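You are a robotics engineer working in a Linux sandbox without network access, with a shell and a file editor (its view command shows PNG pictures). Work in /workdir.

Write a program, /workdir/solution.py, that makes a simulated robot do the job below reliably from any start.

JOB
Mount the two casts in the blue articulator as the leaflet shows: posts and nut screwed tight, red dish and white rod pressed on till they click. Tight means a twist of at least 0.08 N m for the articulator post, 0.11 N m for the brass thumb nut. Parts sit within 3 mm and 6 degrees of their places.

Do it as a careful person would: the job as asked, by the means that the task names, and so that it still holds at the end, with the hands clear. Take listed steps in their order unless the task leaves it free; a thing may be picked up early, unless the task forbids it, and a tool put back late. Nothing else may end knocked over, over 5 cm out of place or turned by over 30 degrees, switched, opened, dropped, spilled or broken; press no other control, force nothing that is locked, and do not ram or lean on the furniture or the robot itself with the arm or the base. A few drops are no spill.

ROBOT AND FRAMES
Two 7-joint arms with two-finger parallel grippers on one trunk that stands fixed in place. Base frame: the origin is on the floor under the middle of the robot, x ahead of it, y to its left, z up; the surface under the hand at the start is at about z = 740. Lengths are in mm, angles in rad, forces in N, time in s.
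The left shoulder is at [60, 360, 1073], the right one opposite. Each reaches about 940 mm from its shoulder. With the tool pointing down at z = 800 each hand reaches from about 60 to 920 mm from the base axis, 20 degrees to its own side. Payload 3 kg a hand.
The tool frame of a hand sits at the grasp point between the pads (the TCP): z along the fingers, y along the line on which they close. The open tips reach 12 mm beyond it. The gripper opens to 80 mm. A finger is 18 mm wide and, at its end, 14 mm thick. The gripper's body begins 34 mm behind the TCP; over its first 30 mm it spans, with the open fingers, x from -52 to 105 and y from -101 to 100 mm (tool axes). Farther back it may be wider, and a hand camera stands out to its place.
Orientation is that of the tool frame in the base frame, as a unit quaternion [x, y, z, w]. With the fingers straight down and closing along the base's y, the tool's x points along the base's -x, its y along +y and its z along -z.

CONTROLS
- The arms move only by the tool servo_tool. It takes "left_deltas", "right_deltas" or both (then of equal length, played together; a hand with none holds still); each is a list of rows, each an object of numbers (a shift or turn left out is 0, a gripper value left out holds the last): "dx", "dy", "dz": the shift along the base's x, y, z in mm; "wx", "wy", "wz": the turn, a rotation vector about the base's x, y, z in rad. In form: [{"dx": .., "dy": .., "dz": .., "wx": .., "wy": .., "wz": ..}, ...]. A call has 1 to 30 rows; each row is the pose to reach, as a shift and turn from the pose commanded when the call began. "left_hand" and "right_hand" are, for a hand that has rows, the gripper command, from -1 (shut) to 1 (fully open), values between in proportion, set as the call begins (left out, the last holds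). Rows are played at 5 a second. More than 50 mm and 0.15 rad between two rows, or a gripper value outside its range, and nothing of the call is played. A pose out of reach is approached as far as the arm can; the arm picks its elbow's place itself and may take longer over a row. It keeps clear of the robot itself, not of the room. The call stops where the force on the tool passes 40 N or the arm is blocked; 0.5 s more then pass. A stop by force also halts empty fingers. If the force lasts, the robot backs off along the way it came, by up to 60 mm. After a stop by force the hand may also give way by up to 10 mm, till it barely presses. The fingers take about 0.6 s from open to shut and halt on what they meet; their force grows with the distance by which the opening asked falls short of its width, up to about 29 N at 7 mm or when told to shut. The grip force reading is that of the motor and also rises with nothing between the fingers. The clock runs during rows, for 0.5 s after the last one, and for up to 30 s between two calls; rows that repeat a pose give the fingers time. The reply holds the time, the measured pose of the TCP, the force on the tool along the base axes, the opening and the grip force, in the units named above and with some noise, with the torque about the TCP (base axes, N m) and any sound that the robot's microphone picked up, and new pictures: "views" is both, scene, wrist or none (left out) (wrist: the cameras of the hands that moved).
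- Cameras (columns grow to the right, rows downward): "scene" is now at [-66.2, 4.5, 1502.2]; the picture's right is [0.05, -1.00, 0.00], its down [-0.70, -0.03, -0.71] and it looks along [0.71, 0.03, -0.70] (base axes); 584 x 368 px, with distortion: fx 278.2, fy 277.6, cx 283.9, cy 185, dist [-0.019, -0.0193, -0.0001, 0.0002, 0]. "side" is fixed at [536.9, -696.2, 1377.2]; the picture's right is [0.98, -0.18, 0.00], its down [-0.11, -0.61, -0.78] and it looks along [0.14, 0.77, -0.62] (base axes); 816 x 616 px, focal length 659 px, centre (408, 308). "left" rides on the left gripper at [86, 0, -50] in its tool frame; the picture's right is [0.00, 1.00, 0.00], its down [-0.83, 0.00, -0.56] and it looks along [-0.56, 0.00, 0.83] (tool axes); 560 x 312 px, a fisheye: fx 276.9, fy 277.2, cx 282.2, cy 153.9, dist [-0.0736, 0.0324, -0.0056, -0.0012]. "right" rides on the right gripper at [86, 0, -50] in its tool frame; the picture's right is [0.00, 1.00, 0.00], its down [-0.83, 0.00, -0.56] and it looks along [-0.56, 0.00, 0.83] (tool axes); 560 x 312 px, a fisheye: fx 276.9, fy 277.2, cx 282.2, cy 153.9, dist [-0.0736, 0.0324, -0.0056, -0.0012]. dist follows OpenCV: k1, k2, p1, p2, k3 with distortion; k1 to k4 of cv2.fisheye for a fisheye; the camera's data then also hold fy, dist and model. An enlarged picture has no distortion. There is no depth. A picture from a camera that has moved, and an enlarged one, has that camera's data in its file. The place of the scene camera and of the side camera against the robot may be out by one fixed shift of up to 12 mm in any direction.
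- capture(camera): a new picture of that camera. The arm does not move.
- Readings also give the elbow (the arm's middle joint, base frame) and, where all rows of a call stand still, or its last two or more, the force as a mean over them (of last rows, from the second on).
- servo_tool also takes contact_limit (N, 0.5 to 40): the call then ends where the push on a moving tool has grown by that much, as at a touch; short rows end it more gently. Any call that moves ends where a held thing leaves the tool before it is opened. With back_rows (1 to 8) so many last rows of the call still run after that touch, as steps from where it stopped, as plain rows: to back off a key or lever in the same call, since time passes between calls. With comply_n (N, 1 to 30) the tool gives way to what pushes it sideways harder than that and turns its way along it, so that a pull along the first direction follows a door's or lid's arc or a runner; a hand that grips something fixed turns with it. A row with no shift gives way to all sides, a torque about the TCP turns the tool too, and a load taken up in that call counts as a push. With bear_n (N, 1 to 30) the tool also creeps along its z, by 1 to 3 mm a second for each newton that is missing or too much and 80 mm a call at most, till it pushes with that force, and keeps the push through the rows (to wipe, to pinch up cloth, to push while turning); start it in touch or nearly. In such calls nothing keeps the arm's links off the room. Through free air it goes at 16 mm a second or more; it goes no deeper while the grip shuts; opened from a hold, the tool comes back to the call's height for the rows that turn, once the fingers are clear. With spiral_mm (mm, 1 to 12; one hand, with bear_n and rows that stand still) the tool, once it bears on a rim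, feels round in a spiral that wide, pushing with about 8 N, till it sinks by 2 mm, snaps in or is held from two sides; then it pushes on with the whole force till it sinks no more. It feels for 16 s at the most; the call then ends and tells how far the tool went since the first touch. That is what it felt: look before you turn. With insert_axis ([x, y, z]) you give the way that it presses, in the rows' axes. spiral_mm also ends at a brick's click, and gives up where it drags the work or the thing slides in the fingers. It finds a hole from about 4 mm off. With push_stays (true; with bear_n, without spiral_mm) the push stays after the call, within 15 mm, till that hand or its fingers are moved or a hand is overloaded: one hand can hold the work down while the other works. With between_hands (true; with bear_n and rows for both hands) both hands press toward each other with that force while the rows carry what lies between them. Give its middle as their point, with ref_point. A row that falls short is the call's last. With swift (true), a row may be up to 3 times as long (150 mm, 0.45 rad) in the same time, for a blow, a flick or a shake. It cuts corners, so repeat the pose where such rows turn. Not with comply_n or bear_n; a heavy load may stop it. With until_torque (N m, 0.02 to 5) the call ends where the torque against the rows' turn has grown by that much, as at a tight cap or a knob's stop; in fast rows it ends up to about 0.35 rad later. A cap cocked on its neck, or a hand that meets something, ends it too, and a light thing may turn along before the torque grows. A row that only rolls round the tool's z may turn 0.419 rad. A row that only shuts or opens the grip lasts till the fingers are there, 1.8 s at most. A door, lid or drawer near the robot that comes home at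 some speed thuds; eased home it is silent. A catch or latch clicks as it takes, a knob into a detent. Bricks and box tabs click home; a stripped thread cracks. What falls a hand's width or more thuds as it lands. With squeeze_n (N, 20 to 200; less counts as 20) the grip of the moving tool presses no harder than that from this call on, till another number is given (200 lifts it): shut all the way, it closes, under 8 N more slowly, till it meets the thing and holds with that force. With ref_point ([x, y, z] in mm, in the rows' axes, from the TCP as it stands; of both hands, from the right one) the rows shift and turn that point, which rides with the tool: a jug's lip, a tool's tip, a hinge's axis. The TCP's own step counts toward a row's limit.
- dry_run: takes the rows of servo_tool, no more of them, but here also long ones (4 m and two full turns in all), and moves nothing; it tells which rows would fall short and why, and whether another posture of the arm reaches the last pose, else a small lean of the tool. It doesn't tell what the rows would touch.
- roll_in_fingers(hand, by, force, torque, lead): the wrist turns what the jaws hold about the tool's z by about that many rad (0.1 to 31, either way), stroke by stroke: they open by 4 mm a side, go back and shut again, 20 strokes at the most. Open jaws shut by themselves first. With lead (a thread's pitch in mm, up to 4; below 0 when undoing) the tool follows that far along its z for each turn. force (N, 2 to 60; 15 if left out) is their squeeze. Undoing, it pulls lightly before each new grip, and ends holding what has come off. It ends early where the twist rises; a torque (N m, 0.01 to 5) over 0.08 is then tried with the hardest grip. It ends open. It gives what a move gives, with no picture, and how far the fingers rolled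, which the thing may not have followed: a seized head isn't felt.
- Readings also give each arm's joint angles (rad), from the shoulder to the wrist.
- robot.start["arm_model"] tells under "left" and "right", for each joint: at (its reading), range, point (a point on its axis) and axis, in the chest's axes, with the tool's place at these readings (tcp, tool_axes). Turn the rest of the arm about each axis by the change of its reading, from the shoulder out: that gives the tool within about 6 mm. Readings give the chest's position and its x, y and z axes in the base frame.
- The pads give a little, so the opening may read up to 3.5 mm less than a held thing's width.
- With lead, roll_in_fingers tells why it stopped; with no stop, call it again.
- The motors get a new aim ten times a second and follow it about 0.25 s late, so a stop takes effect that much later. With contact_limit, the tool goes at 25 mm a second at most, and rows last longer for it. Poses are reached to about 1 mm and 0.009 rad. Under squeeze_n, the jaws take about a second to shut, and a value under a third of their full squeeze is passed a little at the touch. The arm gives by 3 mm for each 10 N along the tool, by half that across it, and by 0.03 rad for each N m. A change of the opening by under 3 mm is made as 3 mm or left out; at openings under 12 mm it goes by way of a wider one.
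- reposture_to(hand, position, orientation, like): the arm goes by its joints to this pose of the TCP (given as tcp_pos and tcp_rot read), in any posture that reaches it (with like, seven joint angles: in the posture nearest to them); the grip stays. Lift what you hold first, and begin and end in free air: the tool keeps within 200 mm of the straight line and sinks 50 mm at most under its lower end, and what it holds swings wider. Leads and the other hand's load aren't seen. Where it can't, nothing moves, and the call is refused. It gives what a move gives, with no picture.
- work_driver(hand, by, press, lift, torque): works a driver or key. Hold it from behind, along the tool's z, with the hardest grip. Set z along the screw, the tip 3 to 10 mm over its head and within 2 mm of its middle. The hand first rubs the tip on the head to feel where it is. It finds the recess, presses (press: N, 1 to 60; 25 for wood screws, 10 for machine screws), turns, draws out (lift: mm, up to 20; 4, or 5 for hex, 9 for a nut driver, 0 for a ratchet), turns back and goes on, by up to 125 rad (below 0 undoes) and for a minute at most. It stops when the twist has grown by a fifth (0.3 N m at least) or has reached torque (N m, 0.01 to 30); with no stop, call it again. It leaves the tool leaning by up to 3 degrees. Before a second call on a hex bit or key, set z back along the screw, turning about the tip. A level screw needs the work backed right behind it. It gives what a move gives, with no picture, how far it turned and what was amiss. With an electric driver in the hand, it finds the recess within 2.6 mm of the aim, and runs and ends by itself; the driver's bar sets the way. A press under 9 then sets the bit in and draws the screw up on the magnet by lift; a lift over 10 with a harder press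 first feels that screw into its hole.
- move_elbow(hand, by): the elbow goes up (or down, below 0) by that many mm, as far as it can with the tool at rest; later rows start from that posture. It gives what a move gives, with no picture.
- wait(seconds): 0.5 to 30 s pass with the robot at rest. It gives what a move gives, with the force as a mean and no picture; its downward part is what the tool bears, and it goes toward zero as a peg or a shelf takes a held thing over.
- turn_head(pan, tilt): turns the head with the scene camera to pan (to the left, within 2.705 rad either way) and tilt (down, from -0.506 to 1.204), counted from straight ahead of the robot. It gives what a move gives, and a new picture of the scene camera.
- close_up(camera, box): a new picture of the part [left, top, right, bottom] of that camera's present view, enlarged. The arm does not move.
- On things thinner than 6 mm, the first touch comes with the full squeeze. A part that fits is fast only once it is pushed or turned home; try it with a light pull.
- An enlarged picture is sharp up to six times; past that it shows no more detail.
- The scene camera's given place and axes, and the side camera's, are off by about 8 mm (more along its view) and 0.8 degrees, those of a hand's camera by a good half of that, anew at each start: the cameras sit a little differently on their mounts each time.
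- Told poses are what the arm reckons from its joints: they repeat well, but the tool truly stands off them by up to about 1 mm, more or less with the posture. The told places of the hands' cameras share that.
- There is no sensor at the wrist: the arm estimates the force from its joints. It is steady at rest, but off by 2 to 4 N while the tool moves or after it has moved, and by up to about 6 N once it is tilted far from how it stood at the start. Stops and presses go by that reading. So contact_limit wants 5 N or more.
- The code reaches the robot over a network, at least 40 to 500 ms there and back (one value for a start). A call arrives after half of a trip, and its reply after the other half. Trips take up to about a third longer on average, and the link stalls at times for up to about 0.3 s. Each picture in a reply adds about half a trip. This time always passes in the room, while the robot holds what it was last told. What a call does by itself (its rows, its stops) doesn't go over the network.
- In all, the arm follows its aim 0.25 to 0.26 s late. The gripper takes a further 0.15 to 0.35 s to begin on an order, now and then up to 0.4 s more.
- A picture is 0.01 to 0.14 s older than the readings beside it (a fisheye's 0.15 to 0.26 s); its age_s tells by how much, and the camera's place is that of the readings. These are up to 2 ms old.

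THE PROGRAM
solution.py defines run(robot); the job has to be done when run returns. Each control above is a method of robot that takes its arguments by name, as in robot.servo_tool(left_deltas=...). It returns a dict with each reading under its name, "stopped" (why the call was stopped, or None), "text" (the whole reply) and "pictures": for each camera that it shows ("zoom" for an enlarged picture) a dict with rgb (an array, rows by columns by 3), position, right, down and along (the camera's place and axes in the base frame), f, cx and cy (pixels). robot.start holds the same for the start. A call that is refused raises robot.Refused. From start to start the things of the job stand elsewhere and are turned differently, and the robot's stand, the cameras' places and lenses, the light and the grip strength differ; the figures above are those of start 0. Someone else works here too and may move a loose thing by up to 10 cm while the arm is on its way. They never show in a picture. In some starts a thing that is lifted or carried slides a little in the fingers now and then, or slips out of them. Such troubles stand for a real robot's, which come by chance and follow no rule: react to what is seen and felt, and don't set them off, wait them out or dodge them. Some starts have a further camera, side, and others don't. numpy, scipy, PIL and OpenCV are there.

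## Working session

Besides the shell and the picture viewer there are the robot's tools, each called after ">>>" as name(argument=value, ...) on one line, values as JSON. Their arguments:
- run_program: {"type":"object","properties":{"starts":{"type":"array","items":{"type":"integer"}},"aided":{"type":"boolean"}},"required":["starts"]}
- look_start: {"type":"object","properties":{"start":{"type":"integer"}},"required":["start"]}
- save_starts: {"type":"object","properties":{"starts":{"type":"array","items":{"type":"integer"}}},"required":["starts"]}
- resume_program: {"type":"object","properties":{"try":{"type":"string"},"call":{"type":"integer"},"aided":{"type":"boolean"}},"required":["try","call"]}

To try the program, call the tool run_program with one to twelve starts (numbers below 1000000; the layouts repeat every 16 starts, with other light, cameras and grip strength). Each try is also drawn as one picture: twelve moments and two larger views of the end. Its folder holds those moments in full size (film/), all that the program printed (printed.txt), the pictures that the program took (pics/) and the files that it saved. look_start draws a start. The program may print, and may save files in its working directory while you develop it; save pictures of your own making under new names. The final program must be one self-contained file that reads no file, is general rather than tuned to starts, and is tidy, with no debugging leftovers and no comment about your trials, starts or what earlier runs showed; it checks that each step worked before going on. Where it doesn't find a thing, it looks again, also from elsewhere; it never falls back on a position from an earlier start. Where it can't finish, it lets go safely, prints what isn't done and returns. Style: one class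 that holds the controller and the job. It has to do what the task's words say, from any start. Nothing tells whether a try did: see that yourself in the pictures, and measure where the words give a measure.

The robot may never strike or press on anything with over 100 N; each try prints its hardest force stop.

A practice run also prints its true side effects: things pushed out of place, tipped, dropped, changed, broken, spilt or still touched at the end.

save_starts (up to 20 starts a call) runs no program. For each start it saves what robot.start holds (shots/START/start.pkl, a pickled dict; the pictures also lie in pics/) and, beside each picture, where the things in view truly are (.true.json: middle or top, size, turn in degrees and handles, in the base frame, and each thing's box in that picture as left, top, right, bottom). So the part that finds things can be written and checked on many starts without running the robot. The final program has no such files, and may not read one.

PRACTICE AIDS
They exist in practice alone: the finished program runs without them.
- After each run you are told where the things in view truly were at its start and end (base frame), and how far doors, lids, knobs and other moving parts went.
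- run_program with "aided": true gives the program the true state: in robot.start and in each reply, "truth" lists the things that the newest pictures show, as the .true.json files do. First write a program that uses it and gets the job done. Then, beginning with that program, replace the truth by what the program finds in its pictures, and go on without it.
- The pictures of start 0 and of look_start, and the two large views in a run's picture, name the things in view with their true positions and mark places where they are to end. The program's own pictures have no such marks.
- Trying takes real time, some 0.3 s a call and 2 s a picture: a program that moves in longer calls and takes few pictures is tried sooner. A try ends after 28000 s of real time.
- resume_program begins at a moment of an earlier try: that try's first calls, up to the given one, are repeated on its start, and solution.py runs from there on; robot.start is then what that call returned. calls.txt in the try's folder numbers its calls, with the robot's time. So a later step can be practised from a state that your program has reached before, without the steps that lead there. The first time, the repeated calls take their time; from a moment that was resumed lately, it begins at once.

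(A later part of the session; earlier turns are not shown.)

```bash
cd /workdir && cat src/head.py src/geo.py src/arm.py
```

```text
"""Mounts two dental casts in the blue articulator, in the order of its leaflet.

The parts are found by their colours and measured by fitting their shapes to the edges in the hand
cameras' pictures. Each is looked at again before it is taken, before it is set down and afterwards.
Lengths are in mm and angles in degrees, unless they go to the robot.
"""

from collections import Counter
from functools import cache
from types import SimpleNamespace as Record

import cv2
import numpy as np
from scipy import ndimage
from scipy.spatial import cKDTree
from scipy.spatial.transform import Rotation

DEG = np.pi / 180
UP = np.array([0.0, 0.0, 1.0])
TABLE = 740.0
# ---------------------------------------------------------------- poses

def pose(shift=(0, 0, 0), turn=(0, 0, 0)):
    """A 4 x 4 pose from a shift and a rotation vector or matrix."""
    out = np.eye(4)
    turn = np.asarray(turn, float)
    out[:3, :3] = turn if turn.ndim == 2 else Rotation.from_rotvec(turn).as_matrix()
    out[:3, 3] = shift
    return out


def raised(tool, height):
    return pose((0, 0, height)) @ tool


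def spin(degrees):
    return pose(turn=(0, 0, degrees * DEG))


def pitch(degrees):
    return pose(turn=(0, degrees * DEG, 0))


def inv(p):
    return np.linalg.inv(p)


def carry(p, points):
    return np.asarray(points, float) @ p[:3, :3].T + p[:3, 3]


def rotvec(p):
    return Rotation.from_matrix(p[:3, :3]).as_rotvec()


def unit(v):
    return v / np.maximum(np.linalg.norm(v, axis=-1, keepdims=True), 1e-9)


def norm(v):
    return float(np.linalg.norm(v))


def dot(a, b):
    return (a * b).sum(-1)


def heading(p):
    return np.arctan2(p[1, 0] - p[0, 1], p[0, 0] + p[1, 1]) / DEG


def lean(p):
    return np.arccos(np.clip(p[2, 2], -1, 1)) / DEG


def wrap(degrees, period=360):
    return (degrees + period / 2) % period - period / 2


def nudge(p, step, about=None):
    """The pose shifted by step[:3] and turned by step[3:] (outer axes) about a point."""
    about = p[:3, 3] if about is None else np.asarray(about, float)
    turn = step[3:] if len(step) > 3 else (0, 0, 0)
    return pose(about + step[:3], turn) @ pose(-about) @ p


def swing(a, b):
    """The shortest rotation vector that takes direction a to direction b."""
    axis = np.cross(a, b)
    return unit(axis) * np.arctan2(norm(axis), np.dot(a, b))


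# ---------------------------------------------------------------- shapes

HOLLOWS = ("hole", "pit")

# Per colour: the mean and spread of (log red / green, log blue / green), their correlation, and the range of brightness.
COLOURS = {
    "none": (0, 0, 9, 9, 0, 0, 300),
    "steel": (0, 0, 9, 9, 0, 0, 300),
    "black": (0.03, -0.04, 0.075, 0.1, -0.7, 0, 85),
    "white": (0.03, -0.03, 0.035, 0.05, -0.6, 130, 300),
    "blue": (-0.44, 0.37, 0.17, 0.14, -0.9, 0, 300),
    "red": (0.85, -0.04, 0.17, 0.08, 0, 0, 300),
    "orange": (0.44, -0.69, 0.055, 0.1, -0.5, 90, 300),
    "yellow": (0.07, -0.35, 0.025, 0.06, -0.3, 70, 300),
    "green": (-0.15, -0.09, 0.04, 0.035, 0, 60, 300),
    "purple": (0.33, 0.54, 0.09, 0.12, 0.3, 0, 300),
    "brass": (0.24, -0.73, 0.08, 0.13, -0.75, 30, 170),
    "wood": (0.19, -0.31, 0.045, 0.07, -0.8, 50, 300),
    "grey": (-0.07, 0.05, 0.04, 0.04, -0.6, 60, 220),
}
STEEL = list(COLOURS).index("steel")


def level(outline, z):
    return np.c_[outline, np.full(len(outline), float(z))]


def prism(outline, low, high):
    return np.array([level(outline, low), level(outline, high)])


def lathe(profile, x=0.0, y=0.0, sides=36):
    """A round solid from (radius, height) pairs, from the bottom up."""
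    angle = np.arange(sides) * 2 * np.pi / sides
    ring = np.c_[np.cos(angle), np.sin(angle)]
    return np.array([level(ring * r + (x, y), z) for r, z in profile])


def rounded(corners, radii, steps=5):
    """An anticlockwise polygon with its corners rounded."""
    corners = np.asarray(corners, float)
    out = []
    for i, r in enumerate(np.broadcast_to(radii, len(corners))):
        here = corners[i]
        if r == 0:
            out.append(here)
            continue
        a, b = unit(corners[i - 1] - here), unit(corners[(i + 1) % len(corners)] - here)
        half = np.arccos(a @ b) / 2
        centre = here + unit(a + b) * r / np.sin(half)
        first = here + a * r / np.tan(half) - centre
        for t in np.arctan2(first[1], first[0]) + np.linspace(0, np.pi - 2 * half, steps):
            out.append(centre + r * np.array([np.cos(t), np.sin(t)]))
    return np.array(out)


def oblong(length, width, radius=0.0, x=0.0, y=0.0):
    half = np.array([(1, -1), (1, 1), (-1, 1), (-1, -1)]) * (length / 2, width / 2)
    return rounded(half + (x, y), radius)


def mirrored(half):
    """A whole outline from its half with y <= 0, listed from the front to the back."""
    half = np.asarray(half, float)
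    return np.r_[half, [p * (1, -1) for p in half[::-1] if p[1] != 0]]


def edge_samples(rings, hollow, spacing):
    """Points along the edges of a solid: place, direction and the normals of both faces."""
    after = np.roll(rings, -1, axis=1)
    side = unit(np.cross(after[1:] - rings[:-1], rings[1:] - after[:-1]))
    cap = np.broadcast_to(UP, (1,) + rings.shape[1:])
    faces = np.r_[-cap, side, cap]
    below, above = faces[:-1].copy(), faces[1:].copy()
    if hollow:
        below[1:], above[:-1], side = -below[1:], -above[:-1], -side
        if hollow == "pit":
            below[0] = UP
    start = np.r_[rings, rings[:-1]].reshape(-1, 3)
    end = np.r_[after, rings[1:]].reshape(-1, 3)
    one = np.r_[below, side].reshape(-1, 3)
    two = np.r_[above, np.roll(side, 1, axis=1)].reshape(-1, 3)
    length = np.linalg.norm(end - start, axis=1)
    count = np.ceil(length / spacing - 0.013).astype(int)
    edge = np.repeat(np.arange(len(count)), count)
    part = (np.arange(len(edge)) - np.repeat(np.cumsum(count) - count, count) + 0.5) / count[edge]
    place = start[edge] + (end - start)[edge] * part[:, None]
    return place, unit(end - start)[edge], one[edge], two[edge], (length / np.maximum(count, 1))[edge]


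def thinned(points, spacing):
    return points[np.unique(np.rint(points / spacing), axis=0, return_index=True)[1]]


def build(solids, spacing=1.5, cell=0.5):
    """A model from (rings, colour) pairs: samples of its edges and its skin, and cells that hold its colours."""
    columns = zip(*(edge_samples(rings, role in HOLLOWS and role, spacing) for rings, role in solids))
    place, along, one, two, length = map(np.concatenate, columns)
    corners = np.concatenate([rings.reshape(-1, 3) for rings, _ in solids])
    low, high = corners.min(0), corners.max(0)
    origin = low - 2 * cell
    cells = np.zeros(np.ceil((high - origin) / cell).astype(int)[::-1] + 3, np.uint8)
    for rings, role in solids:
        heights = rings[:, 0, 2]
        for k, layer in enumerate(cells):
            z = origin[2] + k * cell
            if heights[0] - 1e-6 <= z <= heights[-1] + 1e-6:
                i = min(np.searchsorted(heights, z, "right"), len(heights) - 1)
                mix = (z - heights[i - 1]) / max(heights[i] - heights[i - 1], 1e-9)
                ring = (rings[i - 1] * (1 - mix) + rings[i] * mix - origin)[:, :2] / cell
                paint = 0 if role in HOLLOWS else list(COLOURS).index(role)
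                cv2.fillPoly(layer, [np.rint(ring * 16).astype(np.int32)], paint, shift=4)
    skin = np.argwhere((cells > 0) & ~ndimage.binary_erosion(cells > 0))[:, ::-1] * cell + origin
    skin = thinned(skin, spacing)
    model = Record(place=place, along=along, one=one, two=two, length=length, outward=unit(one + two),
                   low=low, high=high, middle=(low + high) / 2, radius=norm(high - low) / 2,
                   cells=cells, origin=origin, cell=cell, skin=skin)
    model.colour = paint_at(model, place - 0.9 * model.outward)
    model.tinted = skin[paint_at(model, skin) > STEEL]
    model.coarse = thinned(skin, 3)
    return model


def paint_at(model, points):
    index = np.clip(np.rint((points - model.origin) / model.cell).astype(int), 0, np.array(model.cells.shape[::-1]) - 1)
    return model.cells[index[..., 2], index[..., 1], index[..., 0]]


def shadowed(model, points, eye):
    """Which points (in the model's axes) the model hides from the eye."""
    ray = unit(eye - points)
    slope = np.where(np.abs(ray) < 1e-6, 1e-6, ray)
    a, b = (model.low - points) / slope, (model.high - points) / slope
    enter = np.maximum(np.minimum(a, b).max(1), 0.8)
    leave = np.minimum(np.maximum(a, b).min(1), np.linalg.norm(eye - points, axis=1))
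    hit = leave > enter
    steps = enter[hit, None] + (leave - enter)[hit, None] * np.linspace(0, 1, 24) ** 1.5
    hit[hit] = paint_at(model, points[hit, None] + ray[hit, None] * steps[..., None]).any(axis=1)
    return hit


def visible_edges(model, eye, others=(), every=1):
    """The edge samples that an eye (in the model's axes) sees: indices, which are plain outlines, and weights.

    A flat face that is seen at a glancing angle mirrors its surroundings, so its near edge counts and not its far one.
    """
    ray = unit(eye - model.place)
    a, b = dot(model.one, ray), dot(model.two, ray)
    sharp = dot(model.one, model.two) < 0.8
    outline = (a * b < 0) & ~(sharp & (np.maximum(a, b) < 0.35))
    crease = sharp & (a > 0) & (b > 0)
    weight = np.select([outline, crease & (np.minimum(a, b) < 0.35), crease], [1.0, 1.0, 0.5], 0.25)
    index = np.flatnonzero((a * b < 0) | crease)[::every]
    lifted = model.place[index] + model.outward[index]
    seen = (paint_at(model, lifted) == 0) & ~shadowed(model, lifted, eye)
    for other, into in others:
        seen[seen] = ~shadowed(other, carry(into, lifted[seen]), carry(into, eye))
    return index[seen], outline[index[seen]], weight[index[seen]]
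# ---------------------------------------------------------------- the robot's build

SIDES = {"left": 1, "right": -1}
OTHER = {"left": "right", "right": "left"}
SHOULDER = np.array([60.0, 360.0, 1073.0])
UPPER_ARM, FOREARM, WRIST_OFFSET, WRIST_TO_TCP, FOREARM_DIP = 326.6, 392.8, 88.0, 207.0, 12.1 * DEG
STRETCH = 700.0
EASY_JOINTS = [0.0, 0.3, 0.0, 1.9, 0.0, 0.9, 0.0]
DOWN = pose(turn=np.diag([-1.0, 1.0, -1.0]))
CAMERA = pose((86.2, 0, -50.4)) @ pitch(-34.2) @ spin(90)


def shoulder(hand):
    return SHOULDER * (1, SIDES[hand], 1)


def posture(hand, tools):
    """For tool poses: the wrist's place from the shoulder, its bend, and the hand's roll from mid-range."""
    axis = tools[..., :3, 2]
    flange = tools[..., :3, 3] - WRIST_TO_TCP * axis - shoulder(hand)
    level_out = np.cross(axis, unit(np.cross(UP, flange)))
    out = unit(level_out)
    for _ in range(3):
        wrist = flange - WRIST_OFFSET * out
        span = np.linalg.norm(wrist, axis=-1, keepdims=True)
        dip = np.arccos(np.clip((span ** 2 + FOREARM ** 2 - UPPER_ARM ** 2) / (2 * span * FOREARM), -1, 1)) + FOREARM_DIP
        line = wrist / span
        forearm = line * np.cos(dip) - unit(UP - line * line[..., 2:]) * np.sin(dip)
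        across = forearm - axis * dot(forearm, axis)[..., None]
        out = unit(across + level_out * np.maximum(0.35 - dot(across, level_out), 0)[..., None])
    bend = np.arctan2(dot(across, out), dot(forearm, axis)) / DEG
    ahead = -tools[..., :3, 0]
    roll = np.arctan2(dot(np.cross(ahead, out), axis), dot(ahead, out)) / DEG
    return wrist, bend, wrap(roll + 45 * SIDES[hand])


def strain(hand, tools):
    """The cost of the arm's posture at tool poses; infinite where it has none."""
    wrist, bend, roll = posture(hand, tools)
    span = np.linalg.norm(wrist, axis=-1)
    cost = (np.maximum(span - 650, 0) / 25) ** 2 + (np.maximum(480 - span, 0) / 40) ** 2
    cost = cost + (np.maximum(np.abs(roll) - 100, 0) / 40) ** 2 + (np.maximum(np.abs(bend - 65) - 60, 0) / 15) ** 2
    return np.where((span < STRETCH + 5) & (span > 380) & (np.abs(roll) < 152) & (np.abs(bend - 65) < 85), cost, np.inf)


def within_reach(hand, tool):
    """The tool pose, drawn toward the shoulder as far as it is out of easy reach."""
    for _ in range(3):
        excess = max(norm(posture(hand, tool)[0]) - STRETCH + 15, 0)
        tool = pose(unit((shoulder(hand) - tool[:3, 3]) * (1, 1, 0)) * excess) @ tool
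    return tool


def stations(hand, start, goal, pace):
    """Tool poses from start to goal, turning the way round that the hand's roll allows."""
    ends = []
    for tool in (start, goal):
        tilt = swing(-UP, tool[:3, 2])
        arm = tool[:3, 3] - shoulder(hand)
        rough = np.arctan2(arm[1], arm[0]) / DEG + posture(hand, tool)[2] - 45 * SIDES[hand]
        yaw = rough + wrap(heading(pose(turn=-tilt) @ tool @ DOWN) - rough)
        ends.append(np.r_[tool[:3, 3], tilt[:2], yaw * DEG])
    way = ends[1] - ends[0]
    count = int(max(norm(way[:3]) / pace, norm(way[3:]) / 0.09)) + 1
    mixed = ends[0] + way * np.arange(1, count + 1)[:, None] / count
    return [pose(m[:3], (m[3], m[4], 0)) @ spin(m[5] / DEG) @ DOWN for m in mixed]


def hand_boxes(opening):
    """Boxes (low corner, high corner) that hold the hand and all it passes through as it moves along its z."""
    half = opening / 2
    finger = np.array([[(-9, half, -34), (9, half + wide, tip)] for wide, tip in ((15, 12), (21, -8), (26, -21))])
    body = [[(back, -wide, -250), (front, wide, end)] for back, front, wide, end in (
        (-22, 22, 102.5, -32.5), (-26, 26, 102.5, -68), (-32, 32, 55, -58), (-54, 0, 19, -45),
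        (75, 111, 16, -47), (0, 80, 12, -65), (-36, 36, 89, -102), (-47, 47, 40, -100))]
    return np.r_[finger, np.sort(finger * (1, -1, 1), axis=1), body]


def hand_cloud(tool, opening):
    """Points that fill a hand, for the other one to keep clear of."""
    grids = [np.meshgrid(*(np.linspace(a, b, int((b - a) / (5 if n < 6 else 14)) + 2) for a, b in box.T))
             for n, box in enumerate(np.maximum(hand_boxes(opening), -170))]
    return carry(tool, np.concatenate([np.stack(grid, -1).reshape(-1, 3) for grid in grids]))


def finger_solids():
    """The finger on the tool's +y side, with its pad at y = 0."""
    sections = ((-34, 11, 26), (-10, 5, 17), (-7, 0, 15), (10, 0, 14.5))
    return [(np.array([level(oblong(18, far - near, 0, 0, (near + far) / 2), z) for z, near, far in sections]), "black")]


def finger_lines(opening):
    """Samples (place, direction) of the crisp edges of both fingers, in the tool's axes."""
    ends = np.array([[(9.15, 9.49, -4.35), (9.15, 9.49, 6.65)], [(9.15, 14.43, -4.35), (9.15, 14.43, 6.65)],
                     [(9.15, 2, 9.52), (9.15, 8.5, 9.52)], [(-7.45, 2, -6.13), (-7.45, 7, -6.13)],
                     [(-6, 8.06, -6.13), (8, 8.06, -6.13)]]) + (0, opening / 2, 0)
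    ends = np.r_[ends, ends * (1, -1, 1)]
    way = ends[:, 1:] - ends[:, :1]
    places = ends[:, :1] + way * np.linspace(0, 1, 10)[:, None]
    return places.reshape(-1, 3), np.repeat(unit(way[:, 0]), 10, axis=0)


FINGER = build(finger_solids(), cell=1.0)
PALM = build([(prism(oblong(44, 202), -100, -34), "white")], spacing=6, cell=2.0)
```

```bash
cd /workdir && cat src/parts.py src/sight.py
```

```text
# ---------------------------------------------------------------- the parts
# Each has its origin in the middle of its underside, z up and x toward the articulator's back.

def peg(x, y, radius, low, high):
    return lathe([(radius, low), (radius, high - 1), (radius - 0.8, high)], x, y, 24)


def bore(x, radius, low, high):
    return lathe([(radius, low), (radius, high)], x, 0, 24)


def key(low, high, wide=(18, 30), narrow=(15, 27)):
    """The tapered block by which a plate and a cast meet; wide at the height `low`."""
    rings = np.array([level(oblong(*wide), low), level(oblong(*narrow), high)])
    return rings if low < high else rings[::-1]


def arch(angles, offset):
    normal = unit(np.c_[-np.cos(angles) / 53, np.sin(angles) / 29.2])
    return np.c_[27.9 - 53 * np.cos(angles), 29.2 * np.sin(angles)] + normal * offset


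def band(sweep, *sections):
    """A solid along the dental arch from (outer offset, inner offset, height) sections."""
    angles = np.linspace(sweep, -sweep, 14)
    return np.array([level(np.r_[arch(angles, a), arch(angles[::-1], b)], z) for a, b, z in sections])


def cast_solids(colour, teeth_up):
    angles = np.arange(32) * np.pi / 16
    circle = np.c_[np.cos(angles), np.sin(angles)].round(9)
    plaster = np.sign(circle) * np.abs(circle) ** (2 / 3) * (24.2, 26.2)
    base = mirrored([(-31, 0), (-20.2, -23.5), (6.7, -33.6), (20.2, -30.3), (26.1, -21.7)])
    solids = [(prism(plaster, 0, 15), "white"), (prism(base, 15, 27.4), colour),
              (band(1.17, (5.9, -5.9, 27.4), (3.8, -3.8, 36.2)), colour)]
    for place in np.arange(14) - 6.5:
        r = 2.65 + 2.15 * (abs(place) - 0.5) / 6
        tooth = lathe([(0.85 * r, 36.2), (r, 38), (r, 40.1), (0.64 * r, 42.7)], *arch(np.array([0.18 * place]), 0)[0], 12)
        solids.append((tooth, colour))
    if teeth_up:
        return solids
    turned = [((rings * (1, 1, -1) + (0, 0, 43))[::-1], role) for rings, role in solids]
    return turned + [(key(43, 37.5, (18.8, 30.8), (16, 28)), "pit")]


def frame_solids():
    outline = rounded(mirrored([(-89.6, -24), (28.6, -72), (89.6, -72)]), [10, 0, 10, 10, 0, 10])
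    pegs = [(-68, 0, 3, 18, 26), (-12, 0, 2.7, 18, 25.5), (24, 0, 2.7, 18, 25.5)]
    pegs += [(70, y, 4, 18, 30.5) for y in (-55, 55)]
    return [(prism(outline, 4.5, 17.6), "blue")] + [(peg(*p), "steel") for p in pegs]


def bow_solids():
    outline = rounded(mirrored([(-90, -14), (49, -20), (49, -70), (79, -70)]), [4, 0, 4, 4, 4, 4, 0, 4])
    return ([(prism(outline, 12, 22), "blue"), (lathe([(9.6, 22), (9.6, 34)], -74), "steel"),
             (peg(48, 0, 2.6, 22, 32), "steel"), (bore(-74, 4.4, 12, 34), "hole")]
            + [(prism(oblong(27.5, 28, 0, 64.2, y), 0, 12), "black") for y in (-55, 55)]
            + [(bore(x, 3.3, 12, 22), "hole") for x in (-18, 0, 18)])


def post_solids():
    ball = [(7.6 * np.cos(a), 97.3 + 7.6 * np.sin(a)) for a in np.linspace(-55, 88, 12) * DEG]
    return [(lathe([(10, 0), (10, 40)]), "steel"), (lathe([(10.8, 40), (10.8, 70)]), "black"),
            (lathe([(10, 70), (10, 74), (4.8, 85)] + ball), "steel")]


SOLIDS = {
    "frame": frame_solids(),
    "post": post_solids(),
    "black plate": [(prism(oblong(52, 52, 10), 0, 8), "black"), (key(8, 13), "black"),
                    (bore(-18, 3.5, 0, 8), "hole"), (bore(18, 3.5, 0, 8), "hole")],
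    "dish": [(lathe([(16, 0), (16, 13)]), "red"), (lathe([(13, 10), (13, 13)]), "pit")],
    "lower cast": cast_solids("yellow", True),
    "bite record": [(band(1.22, (8.35, 5.8, 0), (8.35, 4, 3.5), (8.35, 4, 6.5), (8.35, 5.8, 10)), "purple"),
                    (band(1.22, (-5.8, -8.35, 0), (-4, -8.35, 3.5), (-4, -8.35, 6.5), (-5.8, -8.35, 10)), "purple"),
                    (band(1.22, (4, -4, 3.5), (4, -4, 6.5)), "purple")],
    "upper cast": cast_solids("green", False),
    "orange plate": [(key(5, 0), "orange"), (prism(oblong(52, 52, 10), 5, 13), "orange"), (peg(0, 0, 3, 13, 34), "steel"),
                     (peg(-18, 0, 2.8, 13, 20.5), "steel"), (peg(18, 0, 2.8, 13, 20.5), "steel")],
    "bow": bow_solids(),
    "nut": [(lathe([(7, 0), (7, 3.5)]), "brass"), (lathe([(13.6, 3.5), (13.6, 13.2), (12.9, 14)]), "brass"), (bore(0, 3.3, 0, 14), "hole")],
    "rod": [(lathe([(7, 0), (7, 40), (4, 44)]), "white")],
    "guide pin": [(lathe([(0.8, 0), (4, 7), (4, 123)]), "steel"), (lathe([(8, 123), (8, 140), (7, 141)]), "black")],
}
BOARDS = {
    "cast board": [(prism(oblong(190, 270), 0, 8), "grey")],
    "parts board": [(prism(oblong(190, 260), 0, 8), "wood"), (prism(oblong(10, 60, 0, -40, -55), 8, 20), "wood"),
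                    (peg(-55, 35, 2.6, 8, 16), "wood"), (lathe([(11, 8), (11, 50)], 28, 52), "wood")],
}
SLENDER = ("post", "rod", "guide pin")
PIN_HOLDER = (28, 52, 8)
MODELS = {kind: build(solids) for kind, solids in SOLIDS.items()}
MODELS.update({kind: build(solids, spacing=4, cell=1.0) for kind, solids in BOARDS.items()})

# After how many degrees about its z a part looks the same; 0 for a round one.
PERIOD = {**dict.fromkeys(MODELS, 360), "black plate": 180, "orange plate": 180, "cast board": 180,
          **dict.fromkeys(("post", "dish", "nut", "rod", "guide pin"), 0)}


def grip(point, bearings, width, cost=0.0):
    """Pinches at a point of a part; each bearing turns the line of closing away from the part's y."""
    return [Record(at=pose(point) @ spin(bearing + half), width=width, cost=cost) for bearing in bearings for half in (0, 180)]


def arch_grip(angle):
    """Pinches across the bite record; the inner pad bridges the hollow of the arch."""
    radius = np.hypot(53 * np.sin(angle), 29.2 * np.cos(angle)) ** 3 / (53 * 29.2) - 8.35
    bridge = min(40 / radius, 4.8)
    middle, outer = arch(np.array([angle, angle]), np.array([[-bridge / 2], [1.0]]))
    return grip((*middle, 5.5), [np.arctan2(*(outer - middle)[::-1]) / DEG + 90], 16.7 + bridge, 2 * abs(angle))


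def end_grip(length, cost):
    """Pinches a round part by its two ends."""
    return [Record(at=pose((0, 0, length / 2), (way * 90 * DEG, 0, 0)), width=length, cost=cost) for way in (-1, 1)]


def plate_grips(z):
    """Pinches a square plate by two sides, in their middle or toward one end, or by two corners."""
    ends = [grip((x, 0, z + 2.4), [0], 52, 4) + grip((0, x, z + 2.4), [90], 52, 4) for x in (-12, 12)]
    corners = grip((0, 0, z), [45, 135], 65.3, 5) + grip((0, 0, z), [32, 58, 122, 148], 64.1, 8)
    return grip((0, 0, z), [0, 90], 52) + sum(ends, []) + corners


def plaster_grips(z, cost):
    return grip((0, 0, z), [0], 52.4, cost) + grip((0, 0, z), [90], 48.4, cost + 0.3) + grip((0, 0, z), [45, 135], 56.5, cost + 5)


def base_grips(z, cost):
    """Pinches the base of a cast, mostly between a facet and the corner across from it."""
    slanted = [grip((x, y * side, z), [bearing * side], width, cost + 5)
               for x, y, bearing, width in ((-1.6, -9, 65.3, 61), (8.9, 0, 20.6, 64.6)) for side in (-1, 1)]
    return grip((-2.5, 0, z), [90], 57, cost) + grip((6.7, 0, z), [0], 67, cost + 4) + sum(slanted, [])


AROUND = range(0, 180, 15)
GRIPS = {
    "frame": grip((-68, 0, 23.3), [90], 6),
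    "post": grip((0, 0, 74), AROUND, 21) + grip((0, 0, 56), AROUND, 21.6, 1) + grip((0, 0, 25), AROUND, 20, 8),
    "black plate": plate_grips(5),
    "dish": grip((0, 0, 7), AROUND, 32) + end_grip(13, 6),
    "lower cast": base_grips(22, 0) + plaster_grips(7, 5),
    "bite record": [one for angle in (0, 0.45, -0.45, 0.72, -0.72, 1.0, -1.0) for one in arch_grip(angle)]
                   + grip((3, 0, 5), [0], 71, 9),
    "upper cast": plaster_grips(35, 0) + base_grips(21, 6),
    "orange plate": plate_grips(10.3) + grip((0, 0, 29), range(0, 180, 30), 6, 8),
    "bow": [one for x in (26, 36, 14, 2, -10, -40) for one in grip((x, 0, 18), [0], 36.3 + x / 11.6, abs(x - 26) / 4)]
           + grip((64, 32, 18), [90], 30, 10) + grip((64, -32, 18), [90], 30, 10),
    "nut": grip((0, 0, 8.6), AROUND, 27.2) + end_grip(14, 6),
    "rod": [one for z in (29, 35, 22, 9) for one in grip((0, 0, z), AROUND, 14, abs(z - 29) / 15)] + end_grip(44, 2),
    "guide pin": grip((0, 0, 131), AROUND, 16) + grip((0, 0, 100), AROUND, 8, 4) + grip((0, 0, 65), AROUND, 8, 10),
}


def step(name, kind, base, place, depth, proud=2.5, twist=0.0, click=False):
    """A part's place in the axes of its base, how deep it goes on there, how far it may stand proud
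    once it has engaged, and how it is made fast."""
    return Record(name=name, kind=kind, base=base, place=pose(place), depth=depth, proud=proud, twist=twist, click=click)


STEPS = [
    step("left post", "post", "frame", (70, 55, 18), 12.5, 8.5, twist=0.13),
    step("right post", "post", "frame", (70, -55, 18), 12.5, 8.5, twist=0.13),
    step("black plate", "black plate", "frame", (6, 0, 18), 7.5),
    step("red dish", "dish", "frame", (-68, 0, 18), 8, 4.5, click=True),
    step("lower cast", "lower cast", "black plate", (0, 0, 8), 5),
    step("bite record", "bite record", "lower cast", (0, 0, 39.3), 4),
    step("upper cast", "upper cast", "bite record", (0, 0, 6.2), 4),
    step("orange plate", "orange plate", "upper cast", (0, 0, 38), 5.5),
    step("bow", "bow", "orange plate", (0, 0, 1.3), 22),
    step("nut", "nut", "bow", (0, 0, 22), 11, 8.8, twist=0.17),
    step("white rod", "rod", "bow", (48, 0, 22), 10, 6, click=True),
    step("guide pin", "guide pin", "bow", (-74, 0, -82.8), 116.8, 108),
]
STEP_NAMED = {one.name: one for one in STEPS}
# ---------------------------------------------------------------- pictures

def told_pose(picture):
    u, _, v = np.linalg.svd(np.c_[picture["right"], picture["down"], picture["along"]])
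    return pose(picture["position"], u @ v)


def make_view(picture, lens, opening=None):
    """An enlarged picture with its camera. The lens holds that camera's calibration."""
    return Record(rgb=picture["rgb"], f=picture["f"], centre=np.array([picture["cx"], picture["cy"]]) - 0.5,
                  told=told_pose(picture), eye=np.array(picture["position"]), lens=lens, opening=opening, carried=[], cache={})


def eye_pose(view):
    return view.told @ view.lens.mount


def project(view, points):
    local = carry(inv(eye_pose(view)), points)
    return local[..., :2] / np.maximum(local[..., 2:], 1.0) * view.f + view.centre, local


def cast_rays(view, pixels, height):
    """Where the rays through these pixels meet a level plane."""
    eye = eye_pose(view)
    rays = np.c_[(np.atleast_2d(pixels) - view.centre) / view.f, np.ones(len(np.atleast_2d(pixels)))] @ eye[:3, :3].T
    return eye[:3, 3] + rays * (height - eye[2, 3]) / np.minimum(rays[:, 2:], -1e-3)


def fisheye_box(picture, centre, half):
    """The box of a fisheye picture whose enlargement shows the square centre +- half of the unit image plane."""
    rays = np.array([[centre[0] - half, centre[1]], [centre[0] + half, centre[1]], centre], float)
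    matrix = np.array([[picture["f"], 0, picture["cx"]], [0, picture["fy"], picture["cy"]], [0, 0, 1]])
    left, right, middle = cv2.fisheye.distortPoints(rays[None], matrix, np.array(picture["dist"], float))[0]
    height, width = picture["rgb"].shape[:2]
    row = np.clip(middle[1], 4, height - 4)
    return [int(round(v)) for v in (np.clip(left[0], 0, width - 40), row - 4, np.clip(right[0], 40, width), row + 4)]


def own_hand(view):
    """The (model, pose) pairs of the hand that carries the camera, and of what it holds."""
    if view.opening is None:
        return []
    tool = view.told @ inv(CAMERA)
    return view.carried + [(PALM, tool)] + [(FINGER, tool @ spin(turn) @ pose((0, view.opening / 2, 0))) for turn in (0, 180)]


def smoothed(view, stride=1):
    """The picture, blurred to suit samples so many pixels apart."""
    if stride not in view.cache:
        view.cache[stride] = cv2.GaussianBlur(view.rgb, (0, 0), 0.8 * stride)
    return view.cache[stride]


def sample(view, pixels, stride=1):
    flat = pixels.reshape(len(pixels), -1, 2).astype(np.float32)
    rgb = cv2.remap(smoothed(view, stride), flat, None, cv2.INTER_LINEAR, borderMode=cv2.BORDER_REPLICATE)
    return rgb.reshape(pixels.shape[:-1] + (3,)) * view.lens.gain.astype(np.float32)


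def in_picture(view, pixels, margin=2):
    return ((pixels > margin) & (pixels < np.array(view.rgb.shape[1::-1]) - 1 - margin)).all(-1)


def likeness(rgb, colour):
    """From 0 to 1: how well pixels match a colour, given by its name or as indices into COLOURS."""
    row = np.array(COLOURS[colour] if isinstance(colour, str) else np.array(list(COLOURS.values()))[colour], np.float32)
    mean_a, mean_b, spread_a, spread_b, link, dark, bright = np.moveaxis(row, -1, 0)
    logs = np.log(rgb + 12)
    a, b = (logs[..., 0] - logs[..., 1] - mean_a) / spread_a, (logs[..., 2] - logs[..., 1] - mean_b) / spread_b
    value = rgb.max(-1)
    distance = (a * a + b * b - 2 * link * a * b) / (1 - link * link) + ((value - np.clip(value, dark, bright)) / 12) ** 2
    return 1 / (1 + (distance / 5) ** 3)


# ---------------------------------------------------------------- fitting shapes to edges

def edges_near(view, places, along, reach, outward=None, colour=None):
    """For points on edges: the picture's edges up to `reach` mm to either side, with their strengths."""
    pixels, local = project(view, places)
    keep = in_picture(view, pixels) & (local[:, 2] > 20)
    if keep.sum() < 4:
        return None
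    pixels, local, places = pixels[keep], local[keep], places[keep]
    size = local[:, 2] / view.f
    tangent = (project(view, places + 0.1 * along[keep])[0] - pixels) * 10
    normal = unit(tangent)[:, ::-1] * (1, -1)
    if outward is not None:
        normal *= np.where(dot(project(view, places + outward[keep])[0] - pixels, normal) < 0, -1, 1)[:, None]
    stride = int(min(np.ceil(reach / np.median(size) / 8), 8))
    count = int(np.clip(np.ceil(reach / np.median(size) / stride), 3, 12))
    steps = np.arange(-count - 2, count + 3) * stride
    line = pixels[:, None] + normal[:, None] * steps[:, None]
    strip = sample(view, line[:, None] + unit(tangent)[:, None, None] * stride * np.array([-1, 0, 1])[:, None, None], stride)
    profile = strip.mean(1)
    across = np.linalg.norm(profile[:, 2:] - profile[:, :-2], axis=2)
    askew = np.linalg.norm(strip[:, 2, 2:-2] - strip[:, 0, 2:-2], axis=2)
    before, peak, after = across[:, :-2], across[:, 1:-1], across[:, 2:]
    offset = steps[2:-2] + stride * np.clip(0.5 * (before - after) / np.minimum(before - 2 * peak + after, -1e-3), -0.5, 0.5)
    contrast = np.maximum(peak - askew - 2, 0) / (profile[:, 2:-2].max(2) + 30)
    strength = contrast / (contrast + 0.07) * (peak >= before) * (peak > after) * in_picture(view, line[:, 2:-2])
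    if colour is not None:
        match = likeness(profile, colour[keep, None])
        strength *= 0.1 + np.maximum(match[:, :-4], match[:, 1:-3]) * (0.9 - 0.3 * match[:, 4:] * (colour[keep, None] > STEEL))
    pull = np.c_[normal, -dot(normal, local[:, :2]) / local[:, 2]]
    return Record(keep=keep, offset=offset * size[:, None], strength=strength, size=size, places=places, local=local,
                  pull=pull, length=np.linalg.norm(tangent, axis=1) * size)


def blockers(view, scenery, placed, radius):
    """The (model, pose) pairs that may stand between a camera and a part: the hand itself and the scenery."""
    eye = eye_pose(view)[:3, 3]
    sight = placed - eye
    near = []
    for model, where in list(scenery) + own_hand(view):
        middle = carry(where, model.middle) - eye
        if norm(middle - sight * np.clip(middle @ sight / (sight @ sight), 0, 1)) < model.radius + radius:
            near.append((model, where))
    return near


def model_edges(view, model, where, scenery, reach, every=1):
    """The picture's edges near the visible edges of a model at a pose, or None."""
    others = [(m, inv(p) @ where) for m, p in blockers(view, scenery, carry(where, model.middle), model.radius)]
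    index, outline, weight = visible_edges(model, carry(inv(where), eye_pose(view)[:3, 3]), others, every)
    turn = where[:3, :3].T
    found = edges_near(view, carry(where, model.place[index]), model.along[index] @ turn, reach,
                       model.outward[index] @ turn, np.where(outline, model.colour[index], 0))
    if found:
        found.length *= (model.length[index] * weight)[found.keep] * every
    return found


def body_rows(view, found, pivot):
    """How the edges move across themselves as a body shifts and turns in the axes of a pivot pose."""
    pull = found.pull @ eye_pose(view)[:3, :3].T
    return np.c_[pull @ pivot[:3, :3], np.cross(found.places - pivot[:3, 3], pull) @ pivot[:3, :3]]


def best_step(finds, rows, reach, state, leeway):
    """The step of the unknowns that lays the model's edges on those found, and the share of them that then fit."""
    width = max(f.offset.shape[1] for f in finds)
    offset, strength = (np.concatenate([np.pad(getattr(f, name), ((0, 0), (0, width - f.offset.shape[1]))) for f in finds])
                        for name in ("offset", "strength"))
    length, size = np.concatenate([f.length for f in finds]), np.concatenate([f.size for f in finds])
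    share = np.concatenate([f.length * 40 / (f.length.sum() + 80) for f in finds])
    rows = np.concatenate(rows)
    finest = np.hypot(0.7 * size, 0.25)[:, None]
    step = np.zeros(rows.shape[1])
    for part in np.geomspace(0.6, 0.2, 6):
        blur = np.maximum(part * reach, finest)
        vote = strength * np.exp(-0.5 * ((offset - (rows @ step)[:, None]) / blur) ** 2)
        total = vote.sum(1)
        weight = share * total / (total + 0.15) * np.minimum(total + 0.3, 1) / np.maximum(0.12 * reach, finest[:, 0]) ** 2
        aim = (vote * offset).sum(1) / (total + 1e-9)
        step = np.linalg.solve(rows.T @ (rows * weight[:, None]) + np.diag(leeway ** -2),
                               rows.T @ (weight * aim) - state / leeway ** 2)
    blur = np.maximum(0.2 * reach, 1.3 * finest)
    fitting = (strength * np.exp(-0.5 * ((offset - (rows @ step)[:, None]) / blur) ** 2)).max(1)
    return step, float(fitting @ length / (length.sum() + 10))


def leeway_of(sideways, upward, tilt, turn):
    return np.array([sideways, sideways, upward, tilt * DEG, tilt * DEG, turn * DEG], float)


def fit(model, start, views, scenery, reaches, leeway, pivot=None, every=1):
    """The pose near `start` at which a model fits the views best, and a score from 0 to 1."""
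    pivot = pose(carry(start, model.middle)) if pivot is None else pivot
    where, state, score = start, np.zeros(6), 0.0
    for reach in reaches:
        finds = [(view, model_edges(view, model, where, scenery, reach, every)) for view in views]
        finds = [(view, found) for view, found in finds if found]
        if not finds:
            return start, 0.0
        step, score = best_step([f for _, f in finds], [body_rows(v, f, pivot) for v, f in finds], reach, state, leeway)
        where = pivot @ pose(step[:3], step[3:]) @ inv(pivot) @ where
        pivot = pivot @ pose(step[:3])
        state = state + step
    return where, score


def calibrate(lens, frame, frame_views, finger_views):
    """Finds how a camera sits on its hand from pictures of the frame and of the fingers. Returns the frame and a score."""
    model, state, score = MODELS["frame"], np.zeros(12), 0.0
    leeway = np.r_[leeway_of(20, 5, 0.5, 10), leeway_of(6, 6, 1, 1)]
    for reach, finger_reach in ((24, 0), (16, 0), (8, 0), (4, 0), (2, 0), (2, 4), (2, 2), (1.5, 1), (1.5, 1)):
        finds, rows = [], []
        for view in frame_views + (finger_views if finger_reach else []):
            if any(view is other for other in finger_views):
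                places, along = finger_lines(view.opening)
                tool = view.told @ inv(CAMERA)
                found = edges_near(view, carry(tool, places), along @ tool[:3, :3].T, finger_reach)
                body = found and np.zeros((len(found.pull), 6))
            else:
                found = model_edges(view, model, frame, (), reach)
                body = found and body_rows(view, found, pose(frame[:3, 3]))
            if found:
                finds.append(found)
                rows.append(np.c_[body, -found.pull, -np.cross(found.local, found.pull)])
        if not finds:
            break
        step, score = best_step(finds, rows, max(reach, finger_reach), state, leeway)
        frame, lens.mount, state = nudge(frame, step[:6]), lens.mount @ pose(step[6:9], step[9:]), state + step
    return frame, score


def white_balance(view):
    """Gains that make the hand's own white shell grey."""
    shell = carry(view.told @ inv(CAMERA), [(22, y, z) for y in range(-40, 41, 5) for z in (-44, -47, -50)])
    pixels = project(view, shell)[0]
    white = np.median(sample(view, pixels[in_picture(view, pixels), None], 2).reshape(-1, 3) / view.lens.gain, axis=0)
    return white[1] / white
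```

```bash
cd /workdir && cat src/find.py
```

```text
# ---------------------------------------------------------------- finding things

GRID = 2.0


def tint_picture(view, colours):
    """Two channels: how well each pixel matches one of the colours, and whether it sees past the hand."""
    if view.cache.get("colours") != colours:
        clear = np.ones(view.rgb.shape[:2], np.float32)
        for model, where in own_hand(view):
            pixels, local = project(view, carry(where, model.skin))
            cv2.fillConvexPoly(clear, cv2.convexHull(pixels[local[:, 2] > 10].astype(np.int32)), 0)
        rgb = smoothed(view) * view.lens.gain.astype(np.float32)
        view.cache.update(colours=colours, tint=np.dstack([np.max([likeness(rgb, c) for c in colours], axis=0) * clear, clear]))
    return view.cache["tint"]


def plan_views(views, colours, height, area):
    """Each view's tint picture as it falls on a level plane; rows run along y and columns along x."""
    corner, size = area[0], np.ceil((area[1] - area[0]) / GRID).astype(int)
    plane = np.array([[GRID, 0, corner[0]], [0, GRID, corner[1]], [0, 0, height], [0, 0, 1]])
    maps = []
    for view in views:
        lens = np.array([[view.f, 0, view.centre[0]], [0, view.f, view.centre[1]], [0, 0, 1]])
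        maps.append(cv2.warpPerspective(tint_picture(view, colours), lens @ inv(eye_pose(view))[:3] @ plane,
                                        tuple(map(int, size)), flags=cv2.INTER_LINEAR | cv2.WARP_INVERSE_MAP))
    return np.array(maps)


def square(middle, half):
    return np.array([middle[:2] - half, middle[:2] + half])


def stencil(points):
    """A filter that rewards the outline of the points being filled, and its surroundings being empty."""
    half = int(np.linalg.norm(points, axis=1).max() / GRID) + 7
    inside = np.zeros((2 * half + 1,) * 2, np.uint8)
    cells = np.rint(points / GRID).astype(int) + half
    inside[cells[:, 1], cells[:, 0]] = 1
    inside = cv2.morphologyEx(inside, cv2.MORPH_CLOSE, np.ones((3, 3), np.uint8))
    distance = cv2.distanceTransform(1 - inside, cv2.DIST_L2, 3)
    around = (distance > 2) & (distance <= 6)
    return (inside / inside.sum() - 0.7 * around / around.sum()).astype(np.float32)


def rests(kind, unusual):
    """How a part may lie, as (turn, height of its lowest point over the table)."""
    if kind == "frame" or kind in BOARDS:
        return [] if unusual else [(np.eye(4), 0.0)]
    if not unusual:
        return [(pitch(tilt), 6.0) for tilt in ((0, 90) if kind in SLENDER else (0,))]
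    tilts = (20, 45, 70, 110, 180) if kind in SLENDER else (8, 25, 50, 180) if kind == "bow" else (20, 42, 65, 90, 145, 180)
    return [(pitch(tilt) @ spin(way), 2.0) for tilt in tilts
            for way in range(0, 1 if tilt == 180 else PERIOD[kind] or 1, 90 if tilt > 60 else 45)]


def guesses(kind, views, area, unusual, floors):
    """For each way in which a part may lie, its rough poses in an area and at some heights over the table,
    from its colours alone; the likeliest first."""
    model = MODELS[kind]
    colours = tuple(np.unique(paint_at(model, model.tinted)))

    @cache
    def tint_map(height):
        tint, cover = np.moveaxis(plan_views(views, colours, height, area).sum(0), -1, 0)
        return tint / np.maximum(cover, 1.2)

    for rest, height in rests(kind, unusual):
        rest = pose((0, 0, TABLE + height - carry(rest, model.skin)[:, 2].min())) @ rest
        points = carry(rest, model.tinted)
        middle = points.mean(0)
        period = PERIOD[kind] if lean(rest) % 180 < 1 else 360
        turns = int(np.ceil(period * DEG * model.radius / (24 if unusual else 16))) if period else 1
        found = []
        for yaw in np.arange(turns) * period / turns:
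            turned = spin(yaw) @ pose(-middle * (1, 1, 0))
            shape = stencil(carry(turned, points)[:, :2])
            matches = np.array([cv2.filter2D(tint_map(4 * round((middle[2] + floor) / 4)), -1, shape, borderType=cv2.BORDER_CONSTANT)
                                for floor in floors])
            match = matches.max(0)
            for _ in range(max(4, 20 // turns)):
                _, best, _, cell = cv2.minMaxLoc(match)
                if best > 0.12:
                    floor = floors[matches[:, cell[1], cell[0]].argmax()]
                    found.append((best, pose(np.r_[area[0] + np.array(cell) * GRID, floor]) @ turned @ rest))
                cv2.circle(match, cell, 12, 0, -1)
        yield [guess for _, guess in sorted(found, key=lambda one: -one[0])]


def views_of(views, point, most):
    """The views that show a point best."""
    def merit(view):
        pixel, local = project(view, point)
        return local[2] / view.f * (1 + (np.abs(pixel - view.centre).max() / view.centre[0]) ** 4)
    return sorted([view for view in views if in_picture(view, project(view, point)[0], 5)] or views, key=merit)[:most]


def tints(model, where, view, scenery):
    """How well the picture has a model's colours: at the samples of its skin that are in sight, and just outside it."""
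    eye = carry(inv(where), eye_pose(view)[:3, 3])
    others = [(m, inv(p) @ where) for m, p in blockers(view, scenery, carry(where, model.middle), model.radius)]
    skin = model.tinted[::len(model.tinted) // 400 + 1]
    skin = skin[~shadowed(model, skin + unit(eye - skin), eye)]
    for other, into in others:
        skin = skin[~shadowed(other, carry(into, skin), carry(into, eye))]
    index, outline, _ = visible_edges(model, eye, others, 2)
    index = index[outline & (model.colour[index] > STEEL)]
    rim = model.place[index] + 4 * model.outward[index]
    free = ~shadowed(model, rim, eye) & ~shadowed(model, rim + 300 * unit(rim - eye), eye)
    for points, colour in ((skin, paint_at(model, skin)), (rim[free], model.colour[index[free]])):
        pixels = project(view, carry(where, points))[0]
        shown = in_picture(view, pixels)
        yield likeness(sample(view, pixels[shown, None])[:, 0], colour[shown]) if shown.any() else np.zeros(0)


def agreement(model, where, views, scenery):
    """From 0 to 1: how much of a model's visible skin has its colour, and how little of its surroundings have."""
    inside, outside = (np.concatenate([np.zeros(5), *each]).mean()
                       for each in zip(*(tints(model, where, view, scenery) for view in views)))
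    return np.sqrt(inside) * (1 - 0.6 * outside)


def judged(kind, start, views, scenery, reaches, leeway, most=4, every=1):
    """A part fitted to the views, with its score by edges and colours together."""
    model = MODELS[kind]
    views = views_of(views, carry(start, model.middle), most)
    where, edges = fit(model, start, views, scenery, reaches, leeway, every=every)
    colours = 1.0 if kind in BOARDS else agreement(model, where, views, scenery)
    return Record(pose=where, edges=edges, score=edges * colours * (0.8 if lean(where) > 120 else 1.0))


def best_fit(kind, starts, views, scenery):
    """Fits many rough poses coarsely and ever fewer of them finely. Returns the best, or None."""
    flat = kind == "frame" or kind in BOARDS
    stages = (((10, 6), 3, 3, 8), ((5, 3), 3, 2, 3), ((3, 2, 1.5), 4, 1, 1))
    fits = []
    for reaches, most, every, keep in stages:
        leeway = leeway_of(6, 1, 0.2, 10) if flat else leeway_of(6, 4, 6, 10)
        fits = sorted((judged(kind, start, views, scenery, reaches, leeway, most, every) for start in starts),
                      key=lambda one: -one.score)[:keep]
        starts = [one.pose for one in fits]
    return fits[0] if fits else None


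def find(kind, views, area, scenery, unusual=False, floors=(0,)):
    """The best pose of a part in an area, away from the things already known there, or None."""
    middle = MODELS[kind].middle
    known = [(carry(where, model.middle), (model.high - model.low)[:2].min() / 2) for model, where in scenery
             if model is MODELS[kind] or min(floors) == 0 and kind not in BOARDS]
    starts = []
    for group in guesses(kind, views, area, unusual, floors):
        places = []
        for guess in group:
            place = carry(guess, middle)
            taken = any(norm((place - other)[:2]) < size < 40 for other, size in known)
            if not taken and len(places) < (8 if unusual else 26) and sum(norm(place - p) < 30 for p in places) < 18:
                starts.append(guess)
                places.append(place)
    return best_fit(kind, starts, views, scenery)


def find_any_way(kind, views, area, scenery, floors=(0,), enough=0.28):
    """Like find, but unless a usual way of lying fits well enough it also tries the part tilted and toppled."""
    middle = MODELS[kind].middle
    usual = likeliest([find(kind, views, area, scenery, False, floors)])
    if usual.score > enough and abs(wrap(lean(usual.pose), 90)) < 4 or kind == "frame" or kind in BOARDS:
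        return usual
    if usual.score > 0.25:
        area = square(carry(usual.pose, middle), MODELS[kind].radius + 30)
    other = likeliest([find(kind, views, area, scenery, True, floors)])
    best = other if other.score > 1.05 * usual.score else usual
    for _ in range(2):
        if 0.05 < best.score < 0.42:
            turns = [best.pose[:3, 2] * yaw * DEG for yaw in range(0, PERIOD[kind], 15)]
            turns += [spin(way)[:3, 0] * tilt * DEG for way in range(0, 360, 60) for tilt in (18, 40)]
            starts = [nudge(best.pose, np.r_[0, 0, 0, turn], carry(best.pose, middle)) for turn in turns]
            other = best_fit(kind, starts, views, scenery)
            if other.score < 1.05 * best.score:
                break
            best = other
    return best


def likeliest(fits):
    return max(filter(None, fits), key=lambda one: one.score, default=Record(score=0.0, pose=np.eye(4)))


def bare_table(views, area):
    """Masks of an area: where some view shows bare wood, and where something else stands on the table."""
    tint, cover = np.moveaxis(plan_views(views, ("wood",), TABLE, area).max(0), -1, 0)
    wood = cv2.medianBlur((tint > 0.4).astype(np.uint8), 5)
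    table = np.zeros_like(wood)
    cv2.fillConvexPoly(table, cv2.convexHull(cv2.findNonZero(wood)), 1)
    return wood > 0, (table > wood) & (cover > 0.9)


def cells_of(points, area, mask):
    """The indices of points in a mask of an area."""
    cells = np.rint((points[:, :2] - area[0]) / GRID).astype(int)
    return tuple(np.clip(cells[:, ::-1], 0, np.array(mask.shape) - 1).T)


def footprints(things, area, shape, margin):
    mask = np.zeros(shape, np.uint8)
    for thing in things:
        cells = (carry(thing.pose, MODELS[thing.kind].coarse)[:, :2] - area[0]) / GRID
        cv2.fillConvexPoly(mask, cv2.convexHull(np.rint(cells).astype(np.int32)), 1)
    return cv2.distanceTransform(1 - mask, cv2.DIST_L2, 3) * GRID <= margin


def flat_room(wood, area, things):
    """A mask of an area: the bare table and the boards' tops, less their edges and all that stands on them."""
    boards = [thing for thing in things if thing.kind in BOARDS]
    rims = footprints(boards, area, wood.shape, 6)
    room = wood & ~rims | ndimage.binary_erosion(rims, iterations=6)
    for board in boards:
        points = MODELS[board.kind].coarse
        room[cells_of(carry(board.pose, points[points[:, 2] > 9]), area, room)] = False
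    return room & ~footprints([thing for thing in things if thing.kind not in BOARDS], area, wood.shape, 4)


def clutter_points(views, mask, area, back):
    """Points that stand for things of unknown shape: over a mask of an area, wherever no view sees past to the wood.
    Beyond an x, where the leaflet stands, they may be tall."""
    layers = []
    for height in (20, 45, 75, 130, 190):
        mask = mask & (plan_views(views, ("wood",), TABLE + height, area).max(0)[..., 0] < 0.4)
        solid = cv2.morphologyEx(cv2.medianBlur(mask.astype(np.uint8), 7), cv2.MORPH_OPEN, np.ones((9, 9), np.uint8))
        places = np.argwhere(solid[::5, ::5])[:, ::-1] * 5 * GRID + area[0]
        layers.append(level(places[(places[:, 0] > back) | (height < 100)], TABLE + height))
    return np.concatenate(layers)
```

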